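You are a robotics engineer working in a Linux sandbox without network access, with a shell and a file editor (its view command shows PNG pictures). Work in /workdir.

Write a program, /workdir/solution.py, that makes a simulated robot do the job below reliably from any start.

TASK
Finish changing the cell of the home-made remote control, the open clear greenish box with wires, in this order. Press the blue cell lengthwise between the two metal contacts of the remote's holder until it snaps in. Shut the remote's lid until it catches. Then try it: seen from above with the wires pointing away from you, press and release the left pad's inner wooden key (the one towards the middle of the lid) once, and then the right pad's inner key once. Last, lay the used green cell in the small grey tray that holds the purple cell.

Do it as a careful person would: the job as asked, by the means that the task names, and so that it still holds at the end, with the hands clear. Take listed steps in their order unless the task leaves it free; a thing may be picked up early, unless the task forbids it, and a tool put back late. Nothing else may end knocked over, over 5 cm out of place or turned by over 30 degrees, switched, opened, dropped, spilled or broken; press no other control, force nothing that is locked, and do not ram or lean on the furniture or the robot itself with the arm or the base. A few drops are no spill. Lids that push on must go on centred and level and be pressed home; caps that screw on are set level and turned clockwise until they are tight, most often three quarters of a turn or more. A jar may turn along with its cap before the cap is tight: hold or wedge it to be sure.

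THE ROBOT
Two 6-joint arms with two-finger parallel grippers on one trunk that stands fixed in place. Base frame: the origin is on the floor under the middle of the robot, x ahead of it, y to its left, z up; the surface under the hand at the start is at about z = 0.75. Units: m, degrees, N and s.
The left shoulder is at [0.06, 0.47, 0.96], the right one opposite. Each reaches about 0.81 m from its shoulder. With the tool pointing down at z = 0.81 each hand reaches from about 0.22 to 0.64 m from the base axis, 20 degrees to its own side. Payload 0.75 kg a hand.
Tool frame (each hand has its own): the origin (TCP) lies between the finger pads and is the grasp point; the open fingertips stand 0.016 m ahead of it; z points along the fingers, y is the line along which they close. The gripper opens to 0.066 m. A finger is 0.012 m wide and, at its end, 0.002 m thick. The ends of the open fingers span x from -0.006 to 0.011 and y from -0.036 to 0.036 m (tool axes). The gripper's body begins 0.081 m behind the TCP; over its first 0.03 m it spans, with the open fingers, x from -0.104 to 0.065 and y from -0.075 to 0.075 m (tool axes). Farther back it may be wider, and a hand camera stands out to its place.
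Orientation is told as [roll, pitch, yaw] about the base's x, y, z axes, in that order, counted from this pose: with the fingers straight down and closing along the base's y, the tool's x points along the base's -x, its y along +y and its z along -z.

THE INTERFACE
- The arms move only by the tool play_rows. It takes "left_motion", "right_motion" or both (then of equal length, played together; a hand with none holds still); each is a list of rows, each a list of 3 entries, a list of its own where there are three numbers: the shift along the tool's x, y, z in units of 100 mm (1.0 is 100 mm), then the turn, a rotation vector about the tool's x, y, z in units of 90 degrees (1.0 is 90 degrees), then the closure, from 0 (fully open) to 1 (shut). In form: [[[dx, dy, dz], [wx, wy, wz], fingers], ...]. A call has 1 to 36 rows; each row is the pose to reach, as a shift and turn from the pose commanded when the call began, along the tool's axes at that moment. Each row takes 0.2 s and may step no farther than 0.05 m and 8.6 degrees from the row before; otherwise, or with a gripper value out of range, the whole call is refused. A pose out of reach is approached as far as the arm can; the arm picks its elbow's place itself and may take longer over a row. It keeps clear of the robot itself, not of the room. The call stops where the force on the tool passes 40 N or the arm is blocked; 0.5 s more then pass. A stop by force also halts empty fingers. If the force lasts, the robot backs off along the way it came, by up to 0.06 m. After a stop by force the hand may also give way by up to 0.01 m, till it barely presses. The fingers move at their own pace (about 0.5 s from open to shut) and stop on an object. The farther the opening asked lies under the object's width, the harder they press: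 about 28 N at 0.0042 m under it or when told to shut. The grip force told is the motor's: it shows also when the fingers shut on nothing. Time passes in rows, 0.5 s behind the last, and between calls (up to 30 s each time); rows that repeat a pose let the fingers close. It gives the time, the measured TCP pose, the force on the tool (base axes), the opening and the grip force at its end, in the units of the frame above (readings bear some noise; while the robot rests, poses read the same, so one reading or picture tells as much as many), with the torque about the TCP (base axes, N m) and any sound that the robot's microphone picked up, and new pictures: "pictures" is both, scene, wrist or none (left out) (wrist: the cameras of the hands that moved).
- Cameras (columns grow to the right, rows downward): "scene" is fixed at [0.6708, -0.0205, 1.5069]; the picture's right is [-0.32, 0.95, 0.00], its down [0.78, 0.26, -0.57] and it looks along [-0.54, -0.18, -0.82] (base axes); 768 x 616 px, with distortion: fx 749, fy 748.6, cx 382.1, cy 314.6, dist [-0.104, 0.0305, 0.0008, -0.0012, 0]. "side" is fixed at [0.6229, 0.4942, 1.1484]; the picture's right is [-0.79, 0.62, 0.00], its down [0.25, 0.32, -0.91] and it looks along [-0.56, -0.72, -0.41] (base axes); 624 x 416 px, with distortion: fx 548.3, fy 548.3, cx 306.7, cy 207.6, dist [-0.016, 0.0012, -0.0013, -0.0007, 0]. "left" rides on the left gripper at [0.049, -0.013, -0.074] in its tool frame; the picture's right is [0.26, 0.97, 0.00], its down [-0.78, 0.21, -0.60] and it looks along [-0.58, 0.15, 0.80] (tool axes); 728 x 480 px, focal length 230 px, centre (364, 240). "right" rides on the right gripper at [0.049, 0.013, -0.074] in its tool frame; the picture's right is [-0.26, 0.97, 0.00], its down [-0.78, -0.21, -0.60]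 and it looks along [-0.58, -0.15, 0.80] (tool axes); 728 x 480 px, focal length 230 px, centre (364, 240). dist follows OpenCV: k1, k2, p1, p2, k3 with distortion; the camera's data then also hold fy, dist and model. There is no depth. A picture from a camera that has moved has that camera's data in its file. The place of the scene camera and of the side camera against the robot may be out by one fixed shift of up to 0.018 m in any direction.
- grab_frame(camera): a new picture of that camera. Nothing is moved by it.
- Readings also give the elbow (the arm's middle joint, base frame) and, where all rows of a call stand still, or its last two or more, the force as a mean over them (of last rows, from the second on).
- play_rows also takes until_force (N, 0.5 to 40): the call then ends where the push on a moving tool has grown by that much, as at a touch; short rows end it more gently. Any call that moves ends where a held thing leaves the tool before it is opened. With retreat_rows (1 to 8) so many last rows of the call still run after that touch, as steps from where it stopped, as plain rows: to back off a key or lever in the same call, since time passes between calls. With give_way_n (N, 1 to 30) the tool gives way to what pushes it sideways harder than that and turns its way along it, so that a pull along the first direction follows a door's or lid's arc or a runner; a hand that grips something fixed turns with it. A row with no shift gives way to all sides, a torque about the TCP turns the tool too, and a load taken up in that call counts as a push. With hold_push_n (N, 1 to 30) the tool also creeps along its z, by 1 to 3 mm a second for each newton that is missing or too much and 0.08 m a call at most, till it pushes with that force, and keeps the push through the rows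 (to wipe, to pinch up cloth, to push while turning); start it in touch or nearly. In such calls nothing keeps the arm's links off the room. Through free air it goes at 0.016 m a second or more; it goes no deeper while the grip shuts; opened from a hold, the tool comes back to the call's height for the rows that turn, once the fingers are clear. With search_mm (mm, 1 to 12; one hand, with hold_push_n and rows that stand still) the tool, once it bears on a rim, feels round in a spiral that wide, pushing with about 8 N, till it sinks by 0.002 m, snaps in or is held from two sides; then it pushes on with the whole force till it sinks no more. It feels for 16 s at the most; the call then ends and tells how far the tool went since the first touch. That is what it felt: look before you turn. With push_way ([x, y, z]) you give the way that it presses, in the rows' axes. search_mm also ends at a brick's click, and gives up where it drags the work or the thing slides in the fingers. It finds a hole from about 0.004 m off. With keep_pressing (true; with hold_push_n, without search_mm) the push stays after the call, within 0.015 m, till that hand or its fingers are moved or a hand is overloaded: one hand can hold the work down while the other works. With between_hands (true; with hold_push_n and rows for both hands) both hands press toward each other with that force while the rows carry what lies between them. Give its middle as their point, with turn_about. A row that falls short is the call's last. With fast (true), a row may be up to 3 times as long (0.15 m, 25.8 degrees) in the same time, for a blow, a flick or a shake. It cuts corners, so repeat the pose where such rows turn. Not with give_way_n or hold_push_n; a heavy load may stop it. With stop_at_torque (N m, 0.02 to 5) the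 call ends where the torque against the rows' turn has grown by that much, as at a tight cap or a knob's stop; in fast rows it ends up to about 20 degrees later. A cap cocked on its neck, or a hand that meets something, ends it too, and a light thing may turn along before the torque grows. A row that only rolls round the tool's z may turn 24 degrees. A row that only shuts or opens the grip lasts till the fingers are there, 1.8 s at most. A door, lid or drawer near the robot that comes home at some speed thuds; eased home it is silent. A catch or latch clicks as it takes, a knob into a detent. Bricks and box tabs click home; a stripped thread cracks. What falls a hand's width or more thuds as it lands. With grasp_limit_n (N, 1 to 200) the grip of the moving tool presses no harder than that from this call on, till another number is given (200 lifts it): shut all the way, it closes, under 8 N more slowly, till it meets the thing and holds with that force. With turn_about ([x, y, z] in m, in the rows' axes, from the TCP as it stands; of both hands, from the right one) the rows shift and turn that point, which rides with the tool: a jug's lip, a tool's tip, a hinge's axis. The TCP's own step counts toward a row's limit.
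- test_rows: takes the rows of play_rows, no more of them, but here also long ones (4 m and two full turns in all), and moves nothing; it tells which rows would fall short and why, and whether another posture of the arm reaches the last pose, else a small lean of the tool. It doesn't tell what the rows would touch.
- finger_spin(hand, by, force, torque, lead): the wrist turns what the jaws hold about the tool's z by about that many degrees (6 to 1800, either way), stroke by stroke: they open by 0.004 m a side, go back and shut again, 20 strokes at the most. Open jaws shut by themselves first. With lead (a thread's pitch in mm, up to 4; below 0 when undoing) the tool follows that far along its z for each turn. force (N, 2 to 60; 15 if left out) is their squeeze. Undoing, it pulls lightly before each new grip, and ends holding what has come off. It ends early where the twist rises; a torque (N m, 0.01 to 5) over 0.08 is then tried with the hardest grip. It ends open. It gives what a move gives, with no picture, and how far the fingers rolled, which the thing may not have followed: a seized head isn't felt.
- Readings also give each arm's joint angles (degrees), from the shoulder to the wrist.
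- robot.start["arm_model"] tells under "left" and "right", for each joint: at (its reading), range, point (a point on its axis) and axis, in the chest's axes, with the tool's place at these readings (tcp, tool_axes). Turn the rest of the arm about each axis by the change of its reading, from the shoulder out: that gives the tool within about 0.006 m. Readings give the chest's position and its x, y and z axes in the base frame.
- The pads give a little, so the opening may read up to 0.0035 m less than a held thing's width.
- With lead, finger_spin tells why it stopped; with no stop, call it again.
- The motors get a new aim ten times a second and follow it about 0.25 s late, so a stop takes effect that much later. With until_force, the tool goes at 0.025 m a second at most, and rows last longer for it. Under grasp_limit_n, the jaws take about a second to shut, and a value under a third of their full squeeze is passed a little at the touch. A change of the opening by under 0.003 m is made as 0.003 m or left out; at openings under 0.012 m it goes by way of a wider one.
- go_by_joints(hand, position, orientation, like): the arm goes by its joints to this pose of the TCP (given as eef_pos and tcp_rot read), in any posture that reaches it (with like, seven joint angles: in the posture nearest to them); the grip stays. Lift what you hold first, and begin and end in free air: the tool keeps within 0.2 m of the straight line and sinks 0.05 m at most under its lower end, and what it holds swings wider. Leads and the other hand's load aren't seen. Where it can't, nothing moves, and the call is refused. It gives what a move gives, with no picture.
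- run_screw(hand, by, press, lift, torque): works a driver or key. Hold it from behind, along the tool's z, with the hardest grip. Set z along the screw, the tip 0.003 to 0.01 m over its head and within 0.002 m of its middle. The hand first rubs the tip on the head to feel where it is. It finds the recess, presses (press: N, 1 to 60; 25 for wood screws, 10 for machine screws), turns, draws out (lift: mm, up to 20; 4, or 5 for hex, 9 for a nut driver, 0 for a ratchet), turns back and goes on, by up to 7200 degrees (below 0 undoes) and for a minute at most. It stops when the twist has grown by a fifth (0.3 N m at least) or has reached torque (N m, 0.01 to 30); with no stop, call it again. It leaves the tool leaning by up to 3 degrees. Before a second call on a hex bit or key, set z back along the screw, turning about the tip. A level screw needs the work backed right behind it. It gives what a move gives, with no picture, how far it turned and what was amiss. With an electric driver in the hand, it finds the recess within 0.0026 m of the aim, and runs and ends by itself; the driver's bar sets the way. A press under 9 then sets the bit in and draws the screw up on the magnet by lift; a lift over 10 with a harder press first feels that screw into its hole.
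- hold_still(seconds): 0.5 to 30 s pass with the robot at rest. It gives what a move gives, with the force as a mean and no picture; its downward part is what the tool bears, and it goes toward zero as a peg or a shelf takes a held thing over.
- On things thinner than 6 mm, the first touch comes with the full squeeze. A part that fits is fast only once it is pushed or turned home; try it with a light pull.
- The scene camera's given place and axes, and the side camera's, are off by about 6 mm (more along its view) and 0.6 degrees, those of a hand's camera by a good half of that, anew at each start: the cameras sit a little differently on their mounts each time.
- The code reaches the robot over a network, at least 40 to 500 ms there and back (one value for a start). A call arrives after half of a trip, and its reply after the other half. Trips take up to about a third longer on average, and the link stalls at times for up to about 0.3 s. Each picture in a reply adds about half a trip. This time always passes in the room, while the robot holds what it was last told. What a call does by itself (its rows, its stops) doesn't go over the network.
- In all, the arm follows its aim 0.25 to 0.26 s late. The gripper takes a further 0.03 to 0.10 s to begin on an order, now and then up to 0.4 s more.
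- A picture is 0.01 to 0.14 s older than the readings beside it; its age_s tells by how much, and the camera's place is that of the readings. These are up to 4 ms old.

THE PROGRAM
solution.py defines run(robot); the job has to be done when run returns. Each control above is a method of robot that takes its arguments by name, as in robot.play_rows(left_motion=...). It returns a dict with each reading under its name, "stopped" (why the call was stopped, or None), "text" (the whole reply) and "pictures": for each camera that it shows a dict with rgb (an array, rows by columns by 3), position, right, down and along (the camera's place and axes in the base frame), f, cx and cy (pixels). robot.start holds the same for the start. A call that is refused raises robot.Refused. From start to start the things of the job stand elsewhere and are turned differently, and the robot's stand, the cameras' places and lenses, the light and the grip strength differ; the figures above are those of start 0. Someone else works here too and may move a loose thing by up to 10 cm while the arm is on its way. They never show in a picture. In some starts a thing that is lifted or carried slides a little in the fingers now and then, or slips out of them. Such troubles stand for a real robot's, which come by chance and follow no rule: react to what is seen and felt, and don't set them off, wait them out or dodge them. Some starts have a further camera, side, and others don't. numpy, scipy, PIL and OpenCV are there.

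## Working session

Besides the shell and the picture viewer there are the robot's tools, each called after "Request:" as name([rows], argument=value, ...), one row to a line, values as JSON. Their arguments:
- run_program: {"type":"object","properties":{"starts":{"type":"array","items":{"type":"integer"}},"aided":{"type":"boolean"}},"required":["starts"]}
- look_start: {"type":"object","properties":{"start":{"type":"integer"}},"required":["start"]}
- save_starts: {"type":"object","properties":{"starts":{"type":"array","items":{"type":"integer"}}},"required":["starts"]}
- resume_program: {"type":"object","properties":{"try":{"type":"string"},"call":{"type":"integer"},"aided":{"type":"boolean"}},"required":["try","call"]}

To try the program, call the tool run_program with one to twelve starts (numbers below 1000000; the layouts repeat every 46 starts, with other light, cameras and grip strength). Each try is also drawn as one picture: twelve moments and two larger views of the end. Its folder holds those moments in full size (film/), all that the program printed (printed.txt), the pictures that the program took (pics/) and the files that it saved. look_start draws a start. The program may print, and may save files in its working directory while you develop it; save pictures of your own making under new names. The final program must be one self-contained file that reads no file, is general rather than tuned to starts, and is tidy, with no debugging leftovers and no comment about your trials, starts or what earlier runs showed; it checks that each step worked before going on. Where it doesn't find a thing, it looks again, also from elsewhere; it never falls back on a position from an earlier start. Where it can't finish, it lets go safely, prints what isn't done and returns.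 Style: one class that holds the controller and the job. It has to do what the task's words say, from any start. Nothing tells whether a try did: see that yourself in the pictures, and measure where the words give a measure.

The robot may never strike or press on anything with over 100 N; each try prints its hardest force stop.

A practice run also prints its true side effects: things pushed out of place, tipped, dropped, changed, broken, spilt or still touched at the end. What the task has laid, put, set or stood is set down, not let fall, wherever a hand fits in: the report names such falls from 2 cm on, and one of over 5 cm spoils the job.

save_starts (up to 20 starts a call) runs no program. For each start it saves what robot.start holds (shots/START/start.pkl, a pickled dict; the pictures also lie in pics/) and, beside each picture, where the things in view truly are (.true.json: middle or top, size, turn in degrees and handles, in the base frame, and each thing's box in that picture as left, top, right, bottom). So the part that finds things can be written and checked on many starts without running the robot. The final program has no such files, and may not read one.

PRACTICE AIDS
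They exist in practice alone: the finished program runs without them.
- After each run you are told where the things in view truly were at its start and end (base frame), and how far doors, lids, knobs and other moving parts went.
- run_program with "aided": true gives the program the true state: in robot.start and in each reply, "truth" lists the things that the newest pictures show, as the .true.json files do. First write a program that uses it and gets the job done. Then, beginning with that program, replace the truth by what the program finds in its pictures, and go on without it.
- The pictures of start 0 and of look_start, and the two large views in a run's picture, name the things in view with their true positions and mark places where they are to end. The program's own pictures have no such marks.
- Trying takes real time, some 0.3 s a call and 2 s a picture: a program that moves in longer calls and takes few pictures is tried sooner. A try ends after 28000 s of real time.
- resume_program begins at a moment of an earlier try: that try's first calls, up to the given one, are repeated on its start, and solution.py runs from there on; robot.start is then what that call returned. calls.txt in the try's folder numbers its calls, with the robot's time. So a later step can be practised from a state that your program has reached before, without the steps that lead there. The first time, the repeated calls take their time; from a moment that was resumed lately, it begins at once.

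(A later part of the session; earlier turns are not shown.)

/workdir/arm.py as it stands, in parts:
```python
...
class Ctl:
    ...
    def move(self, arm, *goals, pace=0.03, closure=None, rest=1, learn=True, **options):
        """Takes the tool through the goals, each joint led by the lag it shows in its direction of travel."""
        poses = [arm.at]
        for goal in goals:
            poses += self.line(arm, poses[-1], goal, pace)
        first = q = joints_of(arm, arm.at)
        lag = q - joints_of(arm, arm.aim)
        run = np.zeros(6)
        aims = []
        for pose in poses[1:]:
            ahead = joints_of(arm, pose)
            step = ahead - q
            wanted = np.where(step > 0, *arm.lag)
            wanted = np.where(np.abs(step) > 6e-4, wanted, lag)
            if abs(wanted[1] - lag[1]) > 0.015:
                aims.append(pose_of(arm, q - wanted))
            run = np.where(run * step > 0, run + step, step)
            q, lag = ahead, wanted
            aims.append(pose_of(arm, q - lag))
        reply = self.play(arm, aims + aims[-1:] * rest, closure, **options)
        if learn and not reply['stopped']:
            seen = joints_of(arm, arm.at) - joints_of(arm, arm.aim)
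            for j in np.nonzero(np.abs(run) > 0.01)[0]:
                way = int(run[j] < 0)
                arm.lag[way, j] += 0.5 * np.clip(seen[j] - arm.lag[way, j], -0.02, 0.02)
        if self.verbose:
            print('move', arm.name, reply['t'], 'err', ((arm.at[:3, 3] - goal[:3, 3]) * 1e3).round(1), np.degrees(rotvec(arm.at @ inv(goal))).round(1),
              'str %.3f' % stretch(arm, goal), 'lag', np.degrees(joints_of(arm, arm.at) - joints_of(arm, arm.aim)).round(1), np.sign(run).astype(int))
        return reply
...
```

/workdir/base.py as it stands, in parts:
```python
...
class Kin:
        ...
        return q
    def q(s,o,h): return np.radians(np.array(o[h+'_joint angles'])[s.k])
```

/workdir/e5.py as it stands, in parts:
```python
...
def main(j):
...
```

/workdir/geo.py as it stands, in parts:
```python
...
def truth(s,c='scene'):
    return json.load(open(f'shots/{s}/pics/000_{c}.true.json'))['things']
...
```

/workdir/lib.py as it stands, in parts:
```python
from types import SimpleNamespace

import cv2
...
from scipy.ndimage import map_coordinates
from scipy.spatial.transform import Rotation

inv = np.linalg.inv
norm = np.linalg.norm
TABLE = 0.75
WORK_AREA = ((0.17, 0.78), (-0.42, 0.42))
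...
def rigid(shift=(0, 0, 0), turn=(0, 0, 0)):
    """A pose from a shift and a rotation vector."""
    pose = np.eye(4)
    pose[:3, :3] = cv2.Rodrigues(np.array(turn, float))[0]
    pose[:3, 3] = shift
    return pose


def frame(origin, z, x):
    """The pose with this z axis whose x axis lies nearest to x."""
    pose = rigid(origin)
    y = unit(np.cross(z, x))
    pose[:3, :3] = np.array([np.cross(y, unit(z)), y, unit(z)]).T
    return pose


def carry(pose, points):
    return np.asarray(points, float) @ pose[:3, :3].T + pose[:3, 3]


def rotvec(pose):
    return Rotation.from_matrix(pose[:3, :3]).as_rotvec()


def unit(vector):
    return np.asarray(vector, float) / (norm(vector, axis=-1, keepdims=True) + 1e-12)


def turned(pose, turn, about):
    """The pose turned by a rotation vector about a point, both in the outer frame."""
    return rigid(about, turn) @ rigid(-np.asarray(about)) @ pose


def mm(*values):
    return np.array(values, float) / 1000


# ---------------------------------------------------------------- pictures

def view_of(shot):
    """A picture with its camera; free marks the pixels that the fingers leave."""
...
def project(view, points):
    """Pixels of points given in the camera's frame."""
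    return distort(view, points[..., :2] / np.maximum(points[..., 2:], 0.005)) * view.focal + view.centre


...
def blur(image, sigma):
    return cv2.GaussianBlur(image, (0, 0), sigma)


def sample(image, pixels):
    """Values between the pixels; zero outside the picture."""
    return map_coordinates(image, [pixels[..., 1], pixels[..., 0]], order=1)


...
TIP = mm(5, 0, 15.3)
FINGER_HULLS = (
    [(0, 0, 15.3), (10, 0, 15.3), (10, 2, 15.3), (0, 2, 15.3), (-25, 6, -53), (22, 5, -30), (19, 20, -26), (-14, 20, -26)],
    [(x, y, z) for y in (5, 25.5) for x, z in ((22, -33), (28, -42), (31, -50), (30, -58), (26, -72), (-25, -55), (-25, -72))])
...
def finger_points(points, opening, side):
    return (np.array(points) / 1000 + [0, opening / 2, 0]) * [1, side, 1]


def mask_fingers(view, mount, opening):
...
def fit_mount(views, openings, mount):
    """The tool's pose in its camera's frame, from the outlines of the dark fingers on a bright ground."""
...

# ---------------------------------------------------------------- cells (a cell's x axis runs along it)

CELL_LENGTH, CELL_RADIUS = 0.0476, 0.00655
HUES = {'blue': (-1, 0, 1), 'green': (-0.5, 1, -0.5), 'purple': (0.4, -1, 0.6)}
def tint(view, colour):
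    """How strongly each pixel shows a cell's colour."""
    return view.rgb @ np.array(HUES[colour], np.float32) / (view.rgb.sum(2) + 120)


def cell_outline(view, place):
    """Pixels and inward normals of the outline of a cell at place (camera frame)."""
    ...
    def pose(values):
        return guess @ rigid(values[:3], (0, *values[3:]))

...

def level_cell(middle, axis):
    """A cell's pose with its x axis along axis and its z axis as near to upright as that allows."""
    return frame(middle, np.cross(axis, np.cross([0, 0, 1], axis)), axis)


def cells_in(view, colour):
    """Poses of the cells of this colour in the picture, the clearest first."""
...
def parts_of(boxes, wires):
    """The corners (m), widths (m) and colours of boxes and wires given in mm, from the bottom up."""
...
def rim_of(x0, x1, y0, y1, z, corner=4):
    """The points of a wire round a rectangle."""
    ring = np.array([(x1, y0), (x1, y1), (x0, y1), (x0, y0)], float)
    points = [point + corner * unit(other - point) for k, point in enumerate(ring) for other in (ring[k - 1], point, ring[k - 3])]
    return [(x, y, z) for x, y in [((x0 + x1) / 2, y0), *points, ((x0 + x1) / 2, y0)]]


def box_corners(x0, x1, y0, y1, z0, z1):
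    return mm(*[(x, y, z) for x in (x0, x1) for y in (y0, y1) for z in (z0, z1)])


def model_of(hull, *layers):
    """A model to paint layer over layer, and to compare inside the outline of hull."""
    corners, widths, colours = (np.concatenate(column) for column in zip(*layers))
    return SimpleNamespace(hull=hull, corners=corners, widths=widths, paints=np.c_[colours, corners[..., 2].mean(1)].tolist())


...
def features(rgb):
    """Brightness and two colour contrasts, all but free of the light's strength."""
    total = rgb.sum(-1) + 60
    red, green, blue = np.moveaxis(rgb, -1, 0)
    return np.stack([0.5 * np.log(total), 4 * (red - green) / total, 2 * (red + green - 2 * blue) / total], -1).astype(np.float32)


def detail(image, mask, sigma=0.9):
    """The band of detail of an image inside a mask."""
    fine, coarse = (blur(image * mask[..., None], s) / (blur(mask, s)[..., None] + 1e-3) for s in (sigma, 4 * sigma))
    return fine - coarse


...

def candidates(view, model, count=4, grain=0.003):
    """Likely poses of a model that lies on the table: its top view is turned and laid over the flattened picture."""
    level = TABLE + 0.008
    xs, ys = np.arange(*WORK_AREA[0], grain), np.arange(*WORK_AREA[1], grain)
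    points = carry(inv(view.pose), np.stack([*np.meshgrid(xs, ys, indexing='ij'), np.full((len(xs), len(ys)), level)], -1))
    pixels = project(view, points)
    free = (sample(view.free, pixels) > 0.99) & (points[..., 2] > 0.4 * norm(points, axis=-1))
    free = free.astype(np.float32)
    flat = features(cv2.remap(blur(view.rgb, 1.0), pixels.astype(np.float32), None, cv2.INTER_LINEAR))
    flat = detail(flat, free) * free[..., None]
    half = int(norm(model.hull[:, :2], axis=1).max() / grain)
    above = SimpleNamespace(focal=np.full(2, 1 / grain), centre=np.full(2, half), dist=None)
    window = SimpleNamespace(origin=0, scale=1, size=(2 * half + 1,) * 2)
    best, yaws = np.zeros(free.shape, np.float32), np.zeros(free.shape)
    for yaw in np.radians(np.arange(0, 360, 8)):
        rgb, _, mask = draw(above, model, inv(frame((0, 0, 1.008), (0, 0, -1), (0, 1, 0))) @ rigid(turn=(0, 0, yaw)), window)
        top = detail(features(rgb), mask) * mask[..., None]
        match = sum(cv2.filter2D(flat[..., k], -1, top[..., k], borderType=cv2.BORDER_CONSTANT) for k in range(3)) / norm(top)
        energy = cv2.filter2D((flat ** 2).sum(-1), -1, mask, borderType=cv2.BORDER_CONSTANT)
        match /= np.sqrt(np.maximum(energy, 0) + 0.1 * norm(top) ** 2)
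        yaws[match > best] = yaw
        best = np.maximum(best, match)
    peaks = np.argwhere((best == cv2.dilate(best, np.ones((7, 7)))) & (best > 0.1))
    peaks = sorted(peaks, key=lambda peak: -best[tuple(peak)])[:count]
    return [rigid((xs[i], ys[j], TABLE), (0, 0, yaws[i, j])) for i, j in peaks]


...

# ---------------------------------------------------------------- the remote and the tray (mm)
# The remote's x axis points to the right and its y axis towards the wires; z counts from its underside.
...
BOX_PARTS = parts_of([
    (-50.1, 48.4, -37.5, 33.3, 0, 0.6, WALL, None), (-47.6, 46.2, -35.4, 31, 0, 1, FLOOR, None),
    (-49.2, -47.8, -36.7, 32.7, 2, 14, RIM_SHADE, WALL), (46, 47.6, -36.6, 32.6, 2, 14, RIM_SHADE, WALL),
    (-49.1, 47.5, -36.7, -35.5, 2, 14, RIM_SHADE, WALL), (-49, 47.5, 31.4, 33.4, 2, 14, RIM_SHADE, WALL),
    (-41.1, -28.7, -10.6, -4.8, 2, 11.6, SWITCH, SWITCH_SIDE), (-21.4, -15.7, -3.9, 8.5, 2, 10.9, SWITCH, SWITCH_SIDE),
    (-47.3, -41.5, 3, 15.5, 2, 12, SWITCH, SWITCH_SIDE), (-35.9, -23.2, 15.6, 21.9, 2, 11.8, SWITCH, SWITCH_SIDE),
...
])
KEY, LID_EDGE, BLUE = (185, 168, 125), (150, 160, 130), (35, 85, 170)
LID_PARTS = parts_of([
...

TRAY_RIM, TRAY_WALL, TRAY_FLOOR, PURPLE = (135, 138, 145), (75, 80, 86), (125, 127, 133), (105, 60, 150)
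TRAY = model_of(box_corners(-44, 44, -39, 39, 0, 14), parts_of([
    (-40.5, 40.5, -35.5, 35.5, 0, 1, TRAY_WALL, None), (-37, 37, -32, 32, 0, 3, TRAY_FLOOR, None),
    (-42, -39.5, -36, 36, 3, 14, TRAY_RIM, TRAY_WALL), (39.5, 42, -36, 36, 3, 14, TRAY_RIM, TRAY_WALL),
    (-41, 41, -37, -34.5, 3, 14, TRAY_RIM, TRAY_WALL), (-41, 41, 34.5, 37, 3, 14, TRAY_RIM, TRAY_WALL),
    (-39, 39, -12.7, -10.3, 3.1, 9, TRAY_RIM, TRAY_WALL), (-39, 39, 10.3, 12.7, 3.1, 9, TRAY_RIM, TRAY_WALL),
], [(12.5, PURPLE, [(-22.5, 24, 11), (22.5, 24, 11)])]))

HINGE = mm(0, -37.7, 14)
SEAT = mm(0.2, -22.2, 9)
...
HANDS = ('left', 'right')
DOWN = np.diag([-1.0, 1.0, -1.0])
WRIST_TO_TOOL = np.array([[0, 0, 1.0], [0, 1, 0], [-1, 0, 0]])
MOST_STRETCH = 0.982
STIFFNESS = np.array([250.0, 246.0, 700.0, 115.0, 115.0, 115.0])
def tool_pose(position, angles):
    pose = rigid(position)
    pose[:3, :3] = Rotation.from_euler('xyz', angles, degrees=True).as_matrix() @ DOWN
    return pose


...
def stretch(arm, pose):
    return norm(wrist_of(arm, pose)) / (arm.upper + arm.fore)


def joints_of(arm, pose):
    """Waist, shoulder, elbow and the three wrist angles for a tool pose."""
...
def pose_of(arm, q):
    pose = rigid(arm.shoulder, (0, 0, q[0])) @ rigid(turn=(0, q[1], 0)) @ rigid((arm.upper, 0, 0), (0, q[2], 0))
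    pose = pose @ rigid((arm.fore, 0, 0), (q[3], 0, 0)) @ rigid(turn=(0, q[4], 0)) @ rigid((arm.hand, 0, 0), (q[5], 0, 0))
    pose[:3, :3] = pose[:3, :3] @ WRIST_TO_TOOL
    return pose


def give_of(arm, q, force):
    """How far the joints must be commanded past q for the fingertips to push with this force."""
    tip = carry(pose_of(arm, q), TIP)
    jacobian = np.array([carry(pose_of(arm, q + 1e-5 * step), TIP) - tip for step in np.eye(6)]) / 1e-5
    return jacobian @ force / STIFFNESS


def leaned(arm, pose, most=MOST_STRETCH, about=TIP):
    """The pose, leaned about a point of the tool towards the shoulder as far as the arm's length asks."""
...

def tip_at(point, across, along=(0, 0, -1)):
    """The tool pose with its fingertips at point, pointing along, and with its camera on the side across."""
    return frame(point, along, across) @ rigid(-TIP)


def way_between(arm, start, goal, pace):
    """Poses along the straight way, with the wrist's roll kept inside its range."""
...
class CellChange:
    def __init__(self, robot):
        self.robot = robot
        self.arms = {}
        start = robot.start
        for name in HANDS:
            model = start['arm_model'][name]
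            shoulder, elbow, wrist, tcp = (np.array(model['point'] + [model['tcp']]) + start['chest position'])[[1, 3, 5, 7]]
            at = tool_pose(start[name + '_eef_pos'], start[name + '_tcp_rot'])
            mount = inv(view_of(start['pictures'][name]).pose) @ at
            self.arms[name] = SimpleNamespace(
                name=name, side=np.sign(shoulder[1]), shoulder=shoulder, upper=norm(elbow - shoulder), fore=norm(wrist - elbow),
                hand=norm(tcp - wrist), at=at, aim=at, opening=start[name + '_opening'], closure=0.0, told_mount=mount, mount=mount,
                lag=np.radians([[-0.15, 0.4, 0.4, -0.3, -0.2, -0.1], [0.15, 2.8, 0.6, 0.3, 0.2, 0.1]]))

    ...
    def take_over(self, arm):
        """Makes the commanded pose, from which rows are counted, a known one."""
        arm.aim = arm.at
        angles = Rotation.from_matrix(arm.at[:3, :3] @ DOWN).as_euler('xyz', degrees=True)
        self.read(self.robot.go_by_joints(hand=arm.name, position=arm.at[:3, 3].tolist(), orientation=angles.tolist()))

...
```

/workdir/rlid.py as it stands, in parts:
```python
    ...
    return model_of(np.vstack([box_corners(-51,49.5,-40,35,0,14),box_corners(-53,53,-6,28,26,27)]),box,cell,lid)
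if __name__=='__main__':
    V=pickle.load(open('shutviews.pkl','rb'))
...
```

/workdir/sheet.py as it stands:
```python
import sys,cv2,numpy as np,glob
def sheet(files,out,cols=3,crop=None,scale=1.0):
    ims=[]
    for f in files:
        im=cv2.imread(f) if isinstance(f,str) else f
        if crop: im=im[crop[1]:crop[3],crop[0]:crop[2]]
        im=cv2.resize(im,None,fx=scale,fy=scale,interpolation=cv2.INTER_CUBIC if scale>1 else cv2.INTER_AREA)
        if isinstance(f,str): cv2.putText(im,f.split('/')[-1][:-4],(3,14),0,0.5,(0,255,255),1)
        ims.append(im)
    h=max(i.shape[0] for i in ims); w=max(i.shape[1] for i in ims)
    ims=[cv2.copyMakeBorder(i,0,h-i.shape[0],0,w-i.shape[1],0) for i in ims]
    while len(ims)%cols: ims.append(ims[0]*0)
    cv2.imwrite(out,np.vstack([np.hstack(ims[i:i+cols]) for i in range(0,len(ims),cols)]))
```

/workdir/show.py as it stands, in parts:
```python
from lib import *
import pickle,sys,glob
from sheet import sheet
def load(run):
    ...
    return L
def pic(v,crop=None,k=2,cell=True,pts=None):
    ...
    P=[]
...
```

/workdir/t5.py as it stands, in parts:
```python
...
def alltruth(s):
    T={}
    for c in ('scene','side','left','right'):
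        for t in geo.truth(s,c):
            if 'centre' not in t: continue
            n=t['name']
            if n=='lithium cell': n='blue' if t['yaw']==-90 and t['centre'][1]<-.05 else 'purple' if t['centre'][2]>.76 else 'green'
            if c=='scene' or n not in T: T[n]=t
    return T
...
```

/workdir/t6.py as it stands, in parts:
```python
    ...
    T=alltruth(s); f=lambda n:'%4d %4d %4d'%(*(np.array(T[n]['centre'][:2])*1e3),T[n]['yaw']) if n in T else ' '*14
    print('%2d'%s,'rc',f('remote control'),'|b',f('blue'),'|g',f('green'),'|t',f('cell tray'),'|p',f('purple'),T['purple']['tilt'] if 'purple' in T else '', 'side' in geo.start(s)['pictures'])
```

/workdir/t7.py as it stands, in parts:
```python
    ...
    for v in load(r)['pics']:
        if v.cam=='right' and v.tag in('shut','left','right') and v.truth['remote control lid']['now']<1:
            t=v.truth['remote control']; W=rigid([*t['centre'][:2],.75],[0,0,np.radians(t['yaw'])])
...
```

View /workdir/v/a.png

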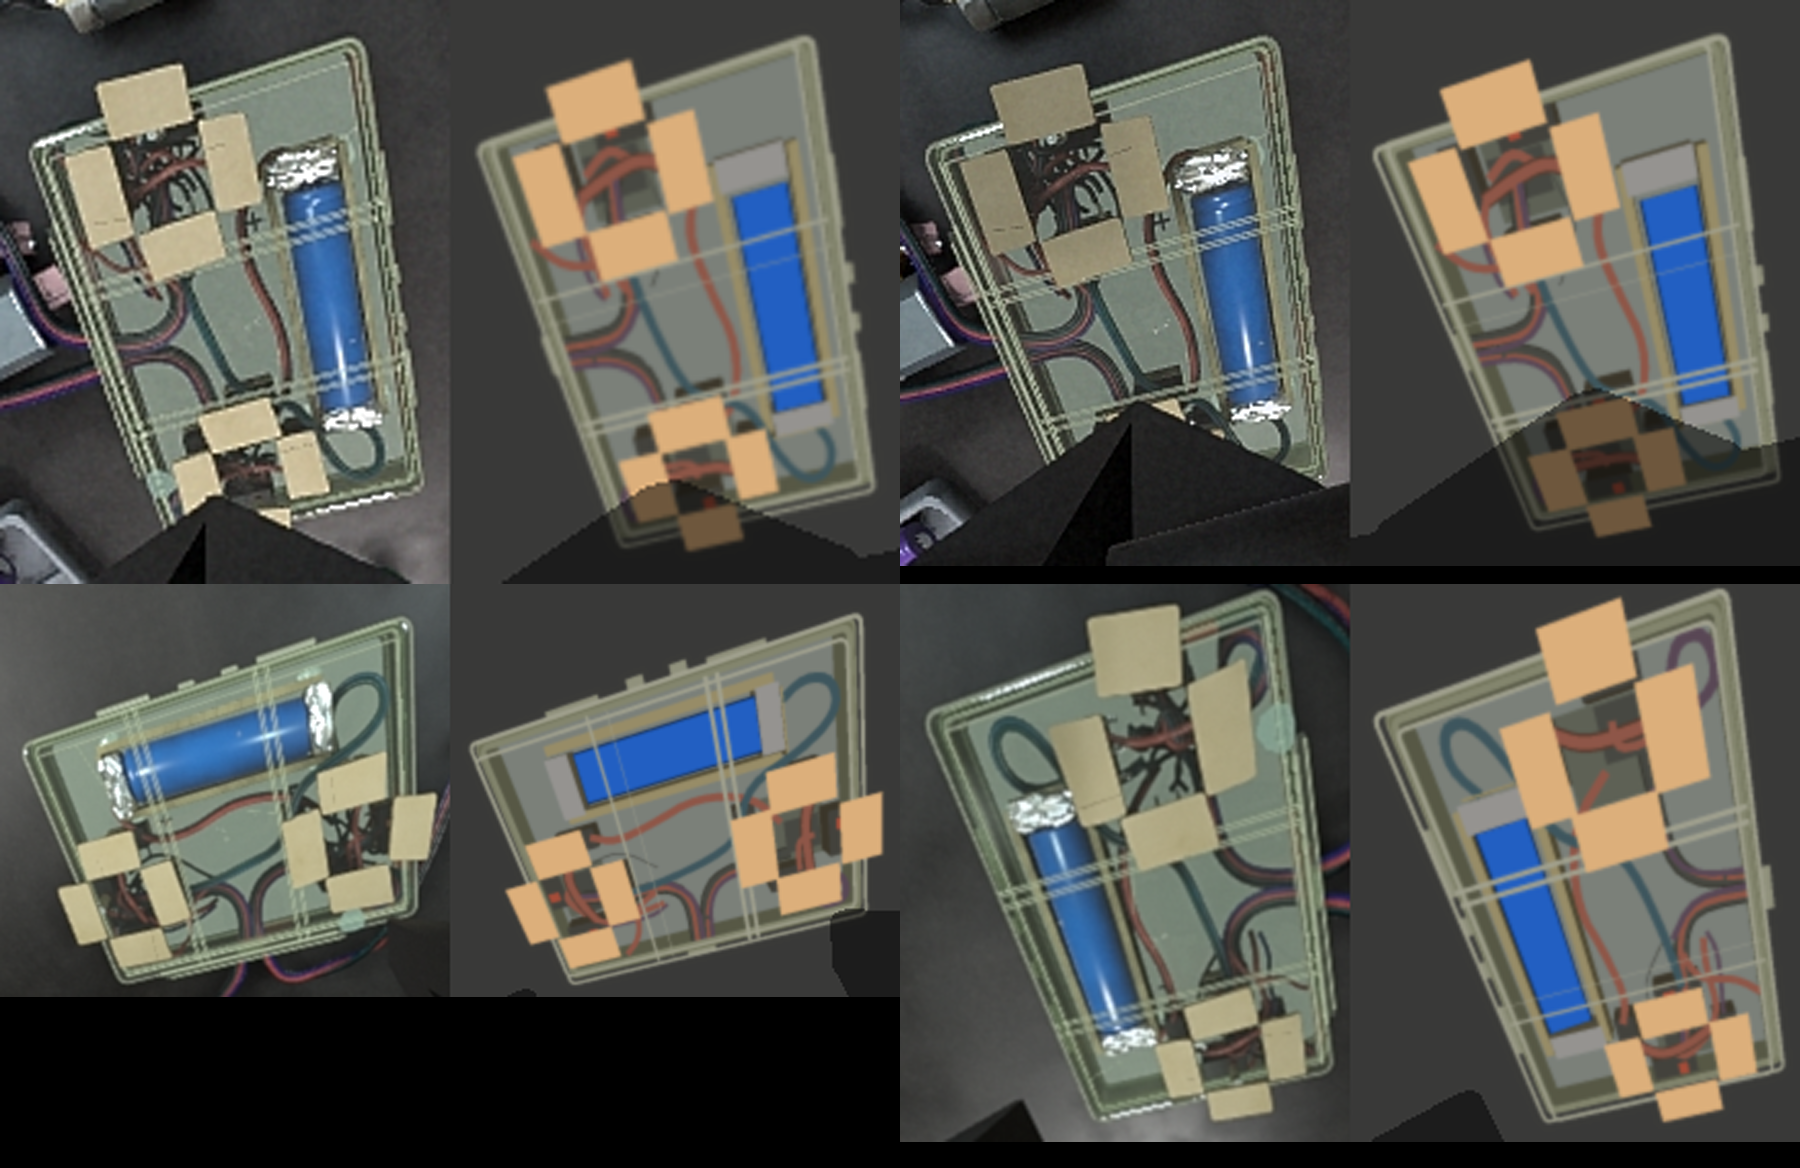

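```bash
cd /workdir
python - <<'E'
from show import *
ims=[]
for r in ('006','007_start8','007_start10','007_start26'):
    for v in load(r)['pics']:
        if hasattr(v,'cell') and v.tag in('blue',):
            p=project(v,carry(inv(v.pose),v.cell[:3,3])).astype(int); d=norm(v.cell[:3,3]-v.pose[:3,3]); h=int(0.036*230/d)
            im=pic(v,(p[0]-h,max(0,p[1]-h),p[0]+h,p[1]+h),160/h,False); ims.append(im)
sheet(ims,'v/a.png',4)
E
```

```text
(no output)
```

View /workdir/v/a.png

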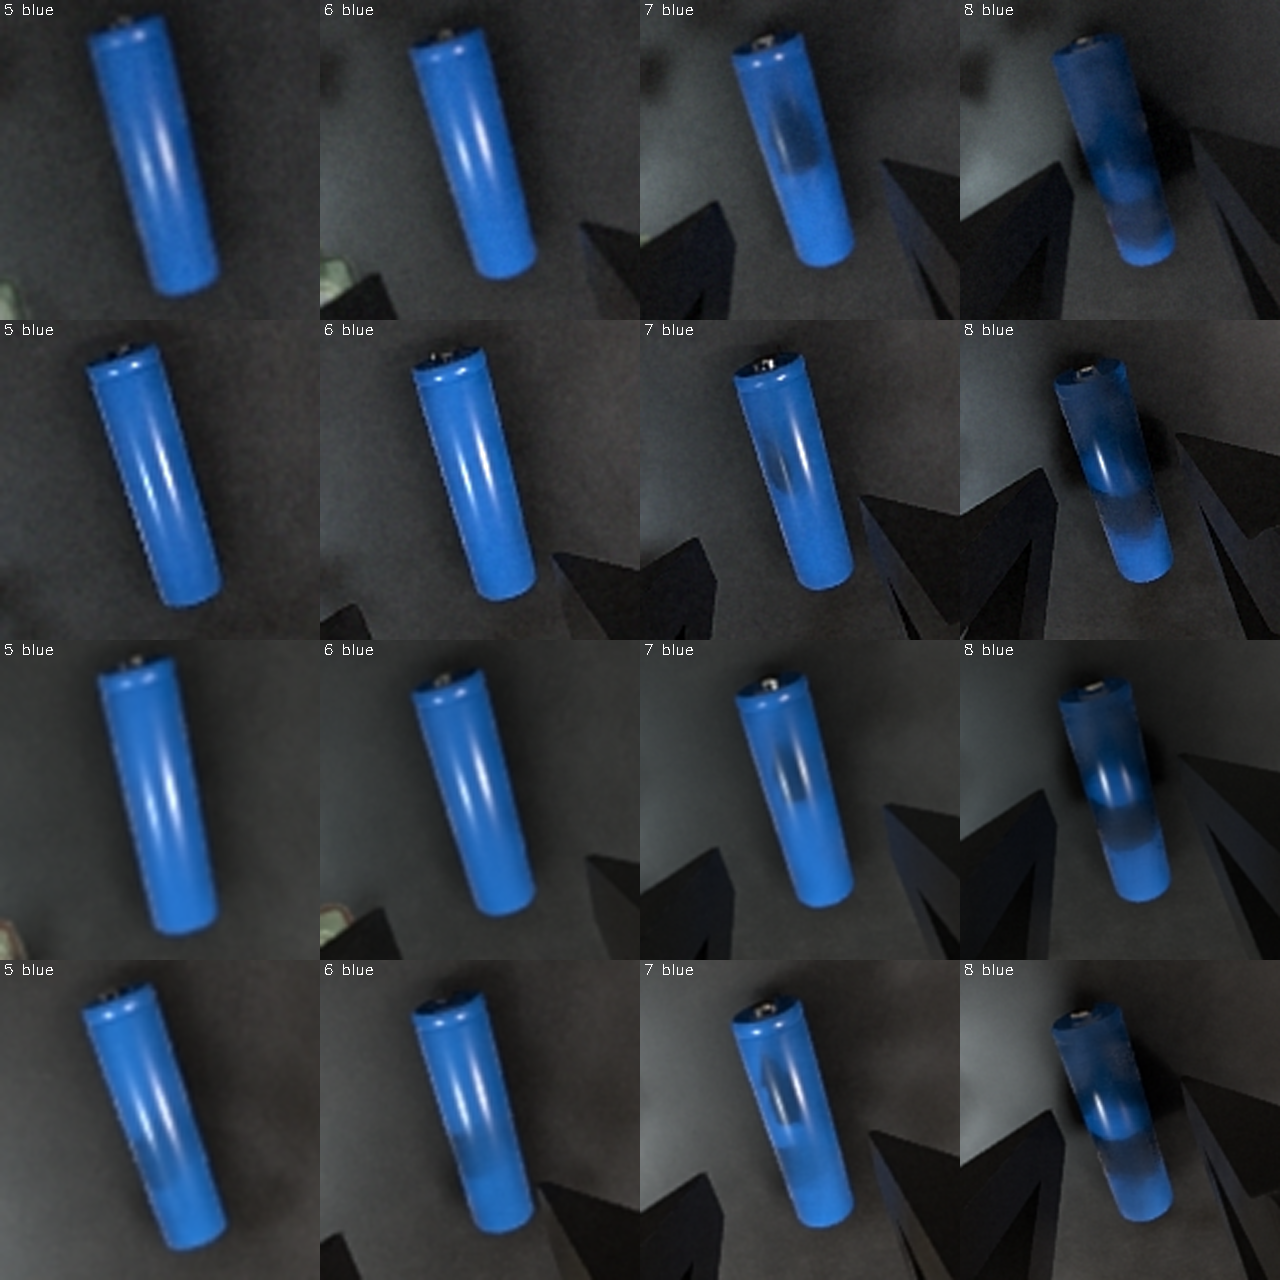

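```bash
cd /workdir; python - <<'E'
import re
p='src/10_geometry.py'; s=open(p).read()
s=s.replace("from types import SimpleNamespace\n","from itertools import cycle, islice\nfrom types import SimpleNamespace\n").replace("from scipy.spatial.transform","from scipy.spatial import ConvexHull, cKDTree\nfrom scipy.spatial.transform")
open(p,'w').write(s)

p='src/38_models.py'; s=open(p).read()
a=s.index("KEY, LID_EDGE"); b=s.index("TRAY_RIM, TRAY_WALL")
s='''KEY, LID_EDGE, LID_HAZE, BLUE = (210, 176, 124), (160, 162, 140), (94, 94, 72), (35, 96, 190)
KEYS = ((-24, -13.4, -4.2, 14), (17.4, 27, -2.1, 15), (-40.7, -23.3, 13.8, 24.7), (26.8, 43.7, 15.4, 25.2),
        (-40.8, -23.9, -12.8, -2.7), (26.1, 42.1, -12.2, -2.8), (-52.1, -41.5, -1, 14.4), (43.1, 52.6, -2.6, 14.4))
LID_PARTS = parts_of([(*key, 24, 24.6, KEY, None) for key in KEYS], [
    (0.7, LID_EDGE, rim_of(-49.2, 47.3, -37.1, 32.9, 19.3)), (0.6, LID_EDGE, rim_of(-45.9, 47.3, -33.7, 29.8, 19.9)),
    *[(0.7, LID_EDGE, [(x, -35, 20), (x, 31.5, 20)]) for x in (-16.2, -13.4, 16.3)]])
CELL_PARTS = parts_of([], [(11.6, BLUE, [(-23.9, -22.3, 10.4), (22.7, -22.3, 10.4)])])

'''+s[b:]
a=s.index("HINGE = mm")
s=s[:a]+'''HINGE, SEAT, CATCH = mm(0, -37.7, 14), mm(0.2, -22.2, 9), mm(2, 26, 20)
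INNER_KEYS = {'left': mm(-17.7, 5, 24.5), 'right': mm(21.2, 6.5, 24.5)}
LID_OPEN, LID_DEPTH, LID_THICKNESS = np.radians(121), 0.0707, 0.006
BERTHS = {
    'remote': SimpleNamespace(places=[rigid(SEAT + mm(-0.7, 0, 6))], ledge=0.0108, gap=0.019, lead=mm(0, 20, 0)),
    'tray': SimpleNamespace(places=[rigid(mm(0, -1, 10), (0, 0, yaw)) for yaw in (0, np.pi)], ledge=0.009, gap=0.018, lead=0)}


def lid_pose(angle):
    """Takes points of the shut lid to where they are when it is open by angle."""
    return turned(np.eye(4), (angle, 0, 0), HINGE)


def lid_point(angle, radius, out):
    """A point between the two pads, so far from the hinge and so far out from the lid's underside."""
    return carry(lid_pose(angle), HINGE + (CATCH[0], radius, out))


def remote_model(lid, loaded):
    """The remote with its lid open by the angle lid, with or without the cell in its holder."""
    hull, box = box_corners(-51, 49.5, -40, 35, 0, 14), BOX_PARTS
    if lid < 1:
        hull = np.vstack([hull, carry(lid_pose(lid), box_corners(-53, 53, -6, 28, 26, 27))])
        box = (*box[:2], 0.6 * box[2] + 0.4 * np.array(LID_HAZE))
    return model_of(hull, box, *[CELL_PARTS] * loaded, (carry(lid_pose(lid), LID_PARTS[0]), *LID_PARTS[1:]))


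'''
open(p,'w').write(s)

p='src/35_align.py'; s=open(p).read()
a=s.index("def candidates("); b=s.index("    half = int(")
s=s[:a]+'''def flattened(view, level, grain):
    """A level grid over the work area, with the picture's colour at each point and whether it is in sight."""
    grid = np.stack(np.meshgrid(*(np.arange(*span, grain) for span in WORK_AREA), level, indexing='ij'), -1)[:, :, 0]
    points = carry(inv(view.pose), grid)
    pixels = project(view, points)
    free = (sample(view.free, pixels) > 0.99) & (points[..., 2] > 0.4 * norm(points, axis=-1))
    rgb = cv2.remap(blur(view.rgb, 1.0), pixels.astype(np.float32), None, cv2.INTER_LINEAR, borderMode=cv2.BORDER_REPLICATE)
    return grid, rgb, free.astype(np.float32)


def bare_table(view, level):
    """Points of the work area, whether each is in sight, and whether it shows anything but the bare table."""
    grid, rgb, free = flattened(view, level, 0.003)
    ground = cv2.medianBlur(rgb.astype(np.uint8), 41).astype(np.float32)
    contrast = features(rgb) - features(ground)
    taken = (contrast[..., 0] > 0.12) | (norm(contrast[..., 1:], axis=-1) > 0.15) | (ground.mean(2) > 1.8 * np.median(ground))
    return grid.reshape(-1, 3), free.ravel() > 0, taken.ravel()


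def candidates(view, model, count=4, grain=0.003):
    """Likely poses of a model that lies on the table: its top view is turned and laid over the flattened picture."""
    grid, rgb, free = flattened(view, TABLE + 0.008, grain)
    flat = detail(features(rgb), free) * free[..., None]
'''+s[b:]
s=s.replace("rigid((xs[i], ys[j], TABLE), (0, 0, yaws[i, j]))","rigid((*grid[i, j, :2], TABLE), (0, 0, yaws[i, j]))")
open(p,'w').write(s)

p='src/30_cells.py'; s=open(p).read()
s=s.replace('''def level_cell(middle, axis):
    """A cell's pose with its x axis along axis and its z axis as near to upright as that allows."""
    return frame(middle, np.cross(axis, np.cross([0, 0, 1], axis)), axis)
''','''def level_cell(middle, axis, up=(0, 0, 1)):
    """A cell's pose with its x axis along axis and its z axis as near to up as that allows."""
    return frame(middle, np.cross(axis, np.cross(up, axis)), axis)


def sleeve_on_end(view, cell, end):
    """How blue a ring on an end face is: the sleeve covers the plus end up to its nub, the minus end is bare metal."""
    angles = np.linspace(0, 2 * np.pi, 24, endpoint=False)
    ring = np.c_[np.full(24, end * CELL_LENGTH / 2), 0.004 * np.cos(angles), 0.004 * np.sin(angles)]
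    return sample(tint(view, 'blue'), project(view, carry(inv(view.pose) @ cell, ring))).mean()
''')
s=s.replace("(a cell's x axis runs along it)","(a cell's x axis runs along it, to its plus end)")
open(p,'w').write(s)

p='src/40_arm.py'; s=open(p).read()
s=s.replace("MOST_STRETCH = 0.982","MOST_STRETCH, PRESS_STRETCH, MOST_ROLL = 0.982, 0.972, 2.95")
s=s.replace('''def tip_at(''','''def reachable(arm, pose):
    """The pose, leaned and rolled back as far as the arm needs."""
    pose = leaned(arm, pose)
    roll = joints_of(arm, pose)[5]
    return pose @ rigid(turn=(0, 0, np.clip(roll, -MOST_ROLL, MOST_ROLL) - roll))


def tip_at(''')
s+='''def way_through(arm, start, goals, pace):
    poses = [start]
    for goal in goals:
        poses += way_between(arm, poses[-1], goal, pace)
    return poses[1:]


def aims_for(arm, poses):
    """Joint commands that take the tool through the poses, each joint led by the lag that it shows in its direction.

    Also gives how far each joint has gone since it last turned back.
    """
    q = joints_of(arm, arm.at)
    lag = q - joints_of(arm, arm.aim)
    travel, aims = np.zeros(6), []
    for pose in poses:
        step = joints_of(arm, pose) - q
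        wanted = np.where(np.abs(step) > 6e-4, np.where(step > 0, *arm.lag), lag)
        if abs(wanted[1] - lag[1]) > 0.015:
            aims.append(q - wanted)
        travel = np.where(travel * step > 0, travel + step, step)
        q, lag = q + step, wanted
        aims.append(q - lag)
    return aims, travel


'''
open(p,'w').write(s)
E
cat > src/50_plan.py <<'E'
# ---------------------------------------------------------------- room for the hand, and ways to hold a cell

def lattice(xs, ys, zs):
    return np.stack(np.meshgrid(xs, ys, zs), -1).reshape(-1, 3) / 1000


OPEN_GAP, PICK_GAP, PRESS_GAP = 0.066, 0.023, 0.006
HOVER, CARRY_HEIGHT = 0.105, 0.038
GRIPPER = [ConvexHull(corners).equations for corners in (
    *(mm(*hull) for hull in FINGER_HULLS), box_corners(-104, 65, -15, 64, -140, -81), box_corners(25, 75, -15, 27, -95, -55))]
CARRIED = ConvexHull(box_corners(-30, 40, -15, 1, 4, 20)).equations
PLATFORM = lattice([200], np.arange(-400, 401, 12), [800, 830])
BOX_POINTS = np.vstack([lattice(np.linspace(-49, 48, 14), [-3, 9, 21, 33], [15]), lattice([-49, 48], [-37, -29, -21, -12], [14])])
LID_POINTS = np.vstack([lattice(np.linspace(-49, 48, 14), np.linspace(-30, 33, 9), [14, 20]),
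                        *(lattice(key[:2], key[2:], [26]) for key in KEYS)])
GRIPS = [rigid((offset, 0, 0), (0, pitch, 0)) @ tip_at(mm(0, 0, -3.5), (side, 0, 0))
         for side in (1, -1) for offset in mm(0, -10, 10) for pitch in np.radians(range(-24, 25, 4))]
ROLLS = np.radians(range(-30, 31, 5))


def clearance(pose, gap, obstacles, hulls=GRIPPER):
    """About the least distance between the hand and the points."""
    points = (obstacles - pose[:3, 3]) @ pose[:3, :3]
    points[:, 1] = np.abs(points[:, 1]) - gap / 2
    return min((points @ hull[:, :3].T + hull[:, 3]).max(1).min() for hull in hulls)


def strain(arm, pose):
    """Nothing for a pose well within the arm's range, and about one where it nears the end of its length or roll."""
    return (max(0, stretch(arm, pose) - 0.96) / 0.014) ** 2 + (max(0, abs(joints_of(arm, pose)[5]) - 2.6) / 0.15) ** 2


def holding(place, grip, roll):
    """The tool's pose for a grip on a cell at place, with the hand rolled about the cell."""
    return place @ rigid(turn=(roll, 0, 0)) @ grip


def easiest_roll(arm, place, grip, gap, obstacles):
    """How awkward a grip on a cell at place is at its best, and the roll for that."""
    best = (np.inf, 0.0)
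    for roll in sorted(ROLLS, key=abs):
        pose = holding(place, grip, roll)
        cost = (roll / 0.3) ** 2 + (grip[0, 2] / 0.4) ** 2 + (carry(grip, TIP)[0] / 0.02) ** 2
        cost += strain(arm, pose) if cost < best[0] else 0
        cost += (max(0, 0.009 - clearance(pose, gap, obstacles)) / 0.005) ** 2 if cost < best[0] else 0
        best = min(best, (cost, roll))
    return best


def fingertips(pose, gap):
    return carry(pose, np.vstack([finger_points(FINGER_HULLS[0][:4], gap, side) for side in (1, -1)]))


def route(arm, goal, gap, obstacles, hulls):
    """Goals that lead to goal clear of the obstacles: straight, round them or over them."""
    straight = way_between(arm, arm.at, goal, 0.005)
    aside = unit(np.cross(goal[:3, 3] - arm.at[:3, 3], (0, 0, 1)))
    shifts = [size * aside for size in (0, 0.04, -0.04, 0.08, -0.08, 0.12, -0.12)] + [mm(0, 0, 35), mm(0, 0, 70)]
    ways = []
    for shift in shifts:
        goals = [leaned(arm, rigid(shift) @ straight[int(share * len(straight))]) for share in (0.15, 0.85)] + [goal]
        poses = way_through(arm, arm.at, goals, 0.012)
        tight = sum(max(0, 0.022 - clearance(pose, gap, obstacles, hulls)) ** 2 for pose in poses) / 0.01 ** 2
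        lean = max(norm(pose[:2, 2]) for pose in poses)
        ways.append((tight + 10 * norm(shift) + 40 * shift[2] + (lean / 0.3) ** 4, goals if shift.any() else [goal]))
    return min(ways, key=lambda way: way[0])[1]


E
cat > src/60_job.py <<'E'
# ---------------------------------------------------------------- the controller and the job

NAMES = {'remote': 'the remote', 'tray': 'the tray', 'blue': 'the blue cell', 'green': 'the green cell'}
OUTLOOKS = ((0.36, 0.13, 0), (0.5, 0.14, 0), (0.42, 0.2, 150), (0.34, 0.03, -80))
TRIES = 6


class CellChange:
    """Changes the remote's cell. A step that meets a setback raises RuntimeError and is begun anew."""

    def __init__(self, robot):
        self.robot = robot
        self.arms = []
        start = robot.start
        for name in HANDS:
            model = start['arm_model'][name]
            shoulder, elbow, wrist, tcp = (np.array(model['point'] + [model['tcp']]) + start['chest position'])[[1, 3, 5, 7]]
            mount = inv(view_of(start['pictures'][name]).pose) @ tool_pose(start[name + '_eef_pos'], start[name + '_tcp_rot'])
            self.arms.append(SimpleNamespace(
                name=name, side=np.sign(shoulder[1]), shoulder=shoulder, upper=norm(elbow - shoulder), fore=norm(wrist - elbow),
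                hand=norm(tcp - wrist), closure=0.0, told_mount=mount, mount=mount, parked=False, held=None,
                lag=np.radians([[-0.15, 0.4, 0.4, -0.3, -0.2, -0.1], [0.15, 2.8, 0.6, 0.3, 0.2, 0.1]])))
        self.outlooks = [(camera, None) for camera in ('scene', 'side') if camera in start['pictures']]
        self.outlooks += [(arm, tool_pose((x, y * arm.side, 0.97), (0, 0, yaw * arm.side)))
                          for x, y, yaw in OUTLOOKS for arm in self.arms]
        self.next_outlook = {name: cycle(self.outlooks) for name in NAMES}
        self.places = {}
        self.lid, self.loaded, self.heard = LID_OPEN, False, ''
        self.read(start)

    # ------------------------------------------------------------ moving

    def read(self, reply):
        for arm in self.arms:
            arm.at = tool_pose(reply[arm.name + '_eef_pos'], reply[arm.name + '_tcp_rot'])
            arm.opening, arm.joints = reply[arm.name + '_opening'], list(reply[arm.name + '_joint angles'])
        self.heard += reply.get('heard') or ''
        return reply

    def take_over(self, arm):
        """Makes the commanded pose, from which rows are counted, a known one."""
        arm.aim = arm.at
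        angles = Rotation.from_matrix(arm.at[:3, :3] @ DOWN).as_euler('xyz', degrees=True)
        self.read(self.robot.go_by_joints(hand=arm.name, position=arm.at[:3, 3].tolist(), orientation=angles.tolist(),
                                          like=arm.joints))

    def play(self, arm, aims, gap=None):
        """Commands these poses one after the other, with the fingers gap apart; gives why that was stopped, if it was."""
        if gap is not None:
            arm.closure = float(np.clip(1 - gap / OPEN_GAP, 0, 1))
        aims, arm.parked = list(aims), False
        while aims:
            rows, last, back = [], arm.aim, inv(arm.aim)
            while aims and len(rows) < 36 and norm(rotvec(back @ last)) < 2.8:
                step = inv(last) @ aims[0]
                parts = np.ceil(max(norm(step[:3, 3]) / 0.045, norm(rotvec(step)) / 0.14))
                last = aims.pop(0) if parts <= 1 else last @ rigid(step[:3, 3] / parts, rotvec(step) / parts)
                row = back @ last
                rows.append([(row[:3, 3] * 10).tolist(), (rotvec(row) * 2 / np.pi).tolist(), arm.closure])
            arm.aim = last
            reply = self.read(self.robot.play_rows(**{arm.name + '_motion': rows}, pictures='none'))
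            if reply['stopped'] or any('out of reach' in key for key in reply):
                self.take_over(arm)
            if reply['stopped']:
                return reply['stopped']
        return None

    def move(self, arm, *goals, pace=0.03, gap=None):
        """Takes the tool through the goals and learns from where it lands how far its joints lag."""
        aims, travel = aims_for(arm, way_through(arm, arm.at, goals, pace))
        stopped = self.play(arm, [pose_of(arm, q) for q in aims + aims[-1:]], gap)
        if stopped:
            raise RuntimeError(f'the {arm.name} arm was stopped ({stopped})')
        seen = joints_of(arm, arm.at) - joints_of(arm, arm.aim)
        for joint in np.nonzero(np.abs(travel) > 0.01)[0]:
            way = int(travel[joint] < 0)
            arm.lag[way, joint] += 0.5 * np.clip(seen[joint] - arm.lag[way, joint], -0.01, 0.01)

    def set_gap(self, arm, gap):
        self.play(arm, [arm.aim] * 3, gap)

    def rise(self, arm, height):
        """Draws the hand back along its fingers till their tips are this high over the table."""
        missing = TABLE + height - carry(arm.at, TIP)[2]
        if missing > 0.006:
            self.move(arm, leaned(arm, arm.at @ rigid((0, 0, missing / arm.at[2, 2]))), pace=0.012)

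    def park(self, arm):
        if not arm.parked:
            self.rise(arm, HOVER)
            self.move(arm, tool_pose((0.3, 0.42 * arm.side, 1.0), (0, 0, 0)), pace=0.04, gap=OPEN_GAP)
            arm.parked = True

    def travel(self, arm, goal, gap=None):
        """Goes to a pose clear of the remote's lid, with the other arm out of the way."""
        for other in self.arms:
            if other is not arm:
                self.park(other)
        self.rise(arm, CARRY_HEIGHT if arm.held else min(HOVER, carry(goal, TIP)[2] - TABLE))
        hulls = GRIPPER + [CARRIED] * bool(arm.held)
        self.move(arm, *route(arm, goal, max(gap or 0, arm.opening), self.obstacles(), hulls),
                  pace=0.018 if arm.held else 0.03, gap=gap)

    def obstacles(self):
        if 'remote' not in self.places:
            return PLATFORM
        return np.vstack([PLATFORM, carry(self.places['remote'], np.vstack([BOX_POINTS, carry(lid_pose(self.lid), LID_POINTS)]))])

    def approach(self, arm, name, goal, lifts, gap=None, tolerance=0.002):
        """Closes in on a thing by stages and looks again at each; goal(lift) is the tool's pose by its latest place."""
        stage = 0
        for _ in range(len(lifts) + 7):
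            if stage == 0:
                self.travel(arm, goal(lifts[0]), gap)
            else:
                self.move(arm, goal(lifts[stage]), pace=0.008)
            self.track(arm, name)
            miss = norm(carry(arm.at, TIP) - carry(goal(lifts[stage]), TIP))
            if miss > 0.01 + lifts[stage] / 4:
                stage = 0
            elif stage + 1 < len(lifts):
                stage += 1
            elif miss < tolerance:
                return
            else:
                tolerance *= 1.4
        raise RuntimeError(f'the hand did not settle at {NAMES[name]}')

    def push(self, arm, contact, force):
        """Goes on to the pose contact, presses down on the remote and comes back, all in one call; gives what was heard."""
        down = way_between(arm, arm.at, contact, 0.004)
        back = way_between(arm, contact, leaned(arm, rigid((0, 0, 0.012)) @ arm.at), 0.008)
        aims, turn = aims_for(arm, down + back)[0], len(aims_for(arm, down)[0])
        give = give_of(arm, joints_of(arm, contact), -force * self.places['remote'][:3, 2])
        aims[turn:turn] = [aims[turn - 1] + share * give for share in (0.25, 0.5, 0.75, 1, 1, 1, 0.5)]
        self.heard = ''
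        if self.play(arm, [pose_of(arm, q) for q in aims + aims[-1:]]):
            self.move(arm, back[-1], pace=0.008)
        return self.heard

    # ------------------------------------------------------------ looking

    def grab(self, camera):
        return view_of(self.robot.grab_frame(camera=camera)['pictures'][camera])

    def look(self, arm):
        """A picture of the hand's camera; it also tells how a held cell lies in the fingers now."""
        view = arm.view = self.grab(arm.name)
        view.tool = view.pose @ arm.told_mount
        view.pose = view.tool @ inv(arm.mount)
        mask_fingers(view, arm.mount, arm.opening)
        if arm.held:
            self.check_grip(arm, view)
        return view

    def calibrate(self, arm):
        """Finds how the camera sits on the hand by looking at the fingers against a wall."""
        gaps = (OPEN_GAP, 0.03)
        for pitch, yaw in ((-55, 0), (-65, 35), (-45, -25)):
            self.move(arm, tool_pose((0.45, 0.3 * arm.side, 1.05), (0, pitch, yaw * arm.side)), pace=0.04)
            views = []
            for gap in gaps:
                self.set_gap(arm, gap)
                views.append(self.grab(arm.name))
            mount, share = fit_mount(views, gaps, arm.told_mount)
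            if share > 0.75:
                arm.mount = mount
                return

    def find(self, view, name):
        """Seeks a thing in a picture, first where it was; notes its place and tells whether it was found."""
        known = self.places.get(name)
        place = self.find_cell(view, name, known) if name in HUES else self.find_model(view, name, known)
        if place is not None:
            self.places[name] = place
        return place is not None

    def find_cell(self, view, colour, known):
        if known is None:
            return next(iter(cells_in(view, colour)), None)
        place, share, visible = fit_cell([view], colour, known, (0.004, 0.004, 0.005, 0.07, 0.1))
        if share < 0.75 or visible < 0.3:
            others = [other for other in cells_in(view, colour) if norm(other[:3, 3] - known[:3, 3]) < 0.15]
            if others:
                place = others[0]
            elif share < 0.5 or visible < 0.3:
                return None
        return level_cell(place[:3, 3], place[:3, 0] * np.sign(place[:3, 0] @ known[:3, 0]))

    def find_model(self, view, name, known):
        model = TRAY if name == 'tray' else remote_model(self.lid, self.loaded)
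        found = [] if known is None else [align(view, model, known, [0.006] * 3 + [0.03] * 3, (0.003, 0.0015, 0.0007))]
        if not found or found[0][1] < 0.6:
            found.append(search(view, model, [place for place, _ in found]))
        place, score = max(found, key=lambda one: one[1])
        return place if score > 0.45 else None

    def track(self, arm, name):
        if not self.find(self.look(arm), name):
            del self.places[name]
            raise RuntimeError(f'{NAMES[name]} is not where it was')
        return self.places[name]

    def survey(self, name):
        """Seeks a thing from one outlook after another, going on where the last search for it left off."""
        for camera, pose in islice(self.next_outlook[name], len(self.outlooks)):
            if pose is None:
                for arm in self.arms:
                    self.park(arm)
            else:
                self.travel(camera, reachable(camera, pose), OPEN_GAP)
            if self.find(self.grab(camera) if pose is None else self.look(camera), name):
                return
        raise RuntimeError(f'{NAMES[name]} was not found')

    def handiest(self, name, points):
        """The arm, and the side for its camera, that work most easily at these points of a thing."""
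        def cost(choice):
            arm, side = choice
            poses = [self.places[name] @ tip_at(point, (side, 0, 0)) for point in points]
            turn = norm(rotvec(inv(arm.at) @ poses[0]))
            return max(strain(arm, pose) + stretch(arm, pose) for pose in poses) + 0.1 * arm.parked + 0.03 * turn

        return min(((arm, side) for arm in self.arms for side in (1, -1)), key=cost)

    def hover(self, arm, name, side, beyond=0.0):
        """Looks at a thing from above, or from so far beyond the end of it that the camera is on."""
        place = self.places[name]
        across = side * place[:3, 0]
        point = [*(place[:2, 3] + beyond * across[:2]), TABLE + HOVER]
        self.travel(arm, reachable(arm, tip_at(point, across)), OPEN_GAP)
        return self.track(arm, name)

    def inspect(self, name):
        """Finds a thing if its place is not known, and takes a close look at it; gives the arm that looked."""
        if name not in self.places:
            self.survey(name)
        for _ in range(3):
            arm, side = self.handiest(name, [(0, 0, 0)])
            before = self.places[name]
            if norm(self.hover(arm, name, side)[:3, 3] - before[:3, 3]) < 0.045:
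                break
        return arm

    def find_plus_end(self, arm):
        """Looks at both ends of the blue cell and lets its x axis point to the plus end."""
        blue = {}
        for end in (1, -1):
            place = self.hover(arm, 'blue', end, 0.1)
            blue[end] = sleeve_on_end(arm.view, place, end)
        self.places['blue'] = level_cell(place[:3, 3], max(blue, key=blue.get) * place[:3, 0])

    # ------------------------------------------------------------ handling a cell

    def check_grip(self, arm, view):
        """Makes sure that the cell is still held, and measures how it lies between the fingers."""
        held = arm.held
        if not 0.009 < arm.opening < 0.016:
            self.places[held.colour], arm.held = level_cell(carry(view.tool @ held.cell, (0, 0, 0)), (view.tool @ held.cell)[:3, 0]), None
            raise RuntimeError(f'{NAMES[held.colour]} has left the fingers')
        cell, share, _ = fit_cell([view], held.colour, view.tool @ held.taken, (0.003, 0.0007, 0.0015, 0.06, 0.01))
        if share < 0.7:
            cell, share, _ = fit_cell([view], held.colour, view.tool @ held.cell, (0.008, 0.0007, 0.004, 0.2, 0.01), (16, 12, 8, 5, 3, 2))
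            held.taken = inv(view.tool) @ cell if share > 0.7 else held.taken
        if share > 0.5:
            held.cell = inv(view.tool) @ cell

    def awkwardness(self, places, gap, grips=GRIPS):
        """For each arm and each grip, how awkward it is on a cell at the best of these places."""
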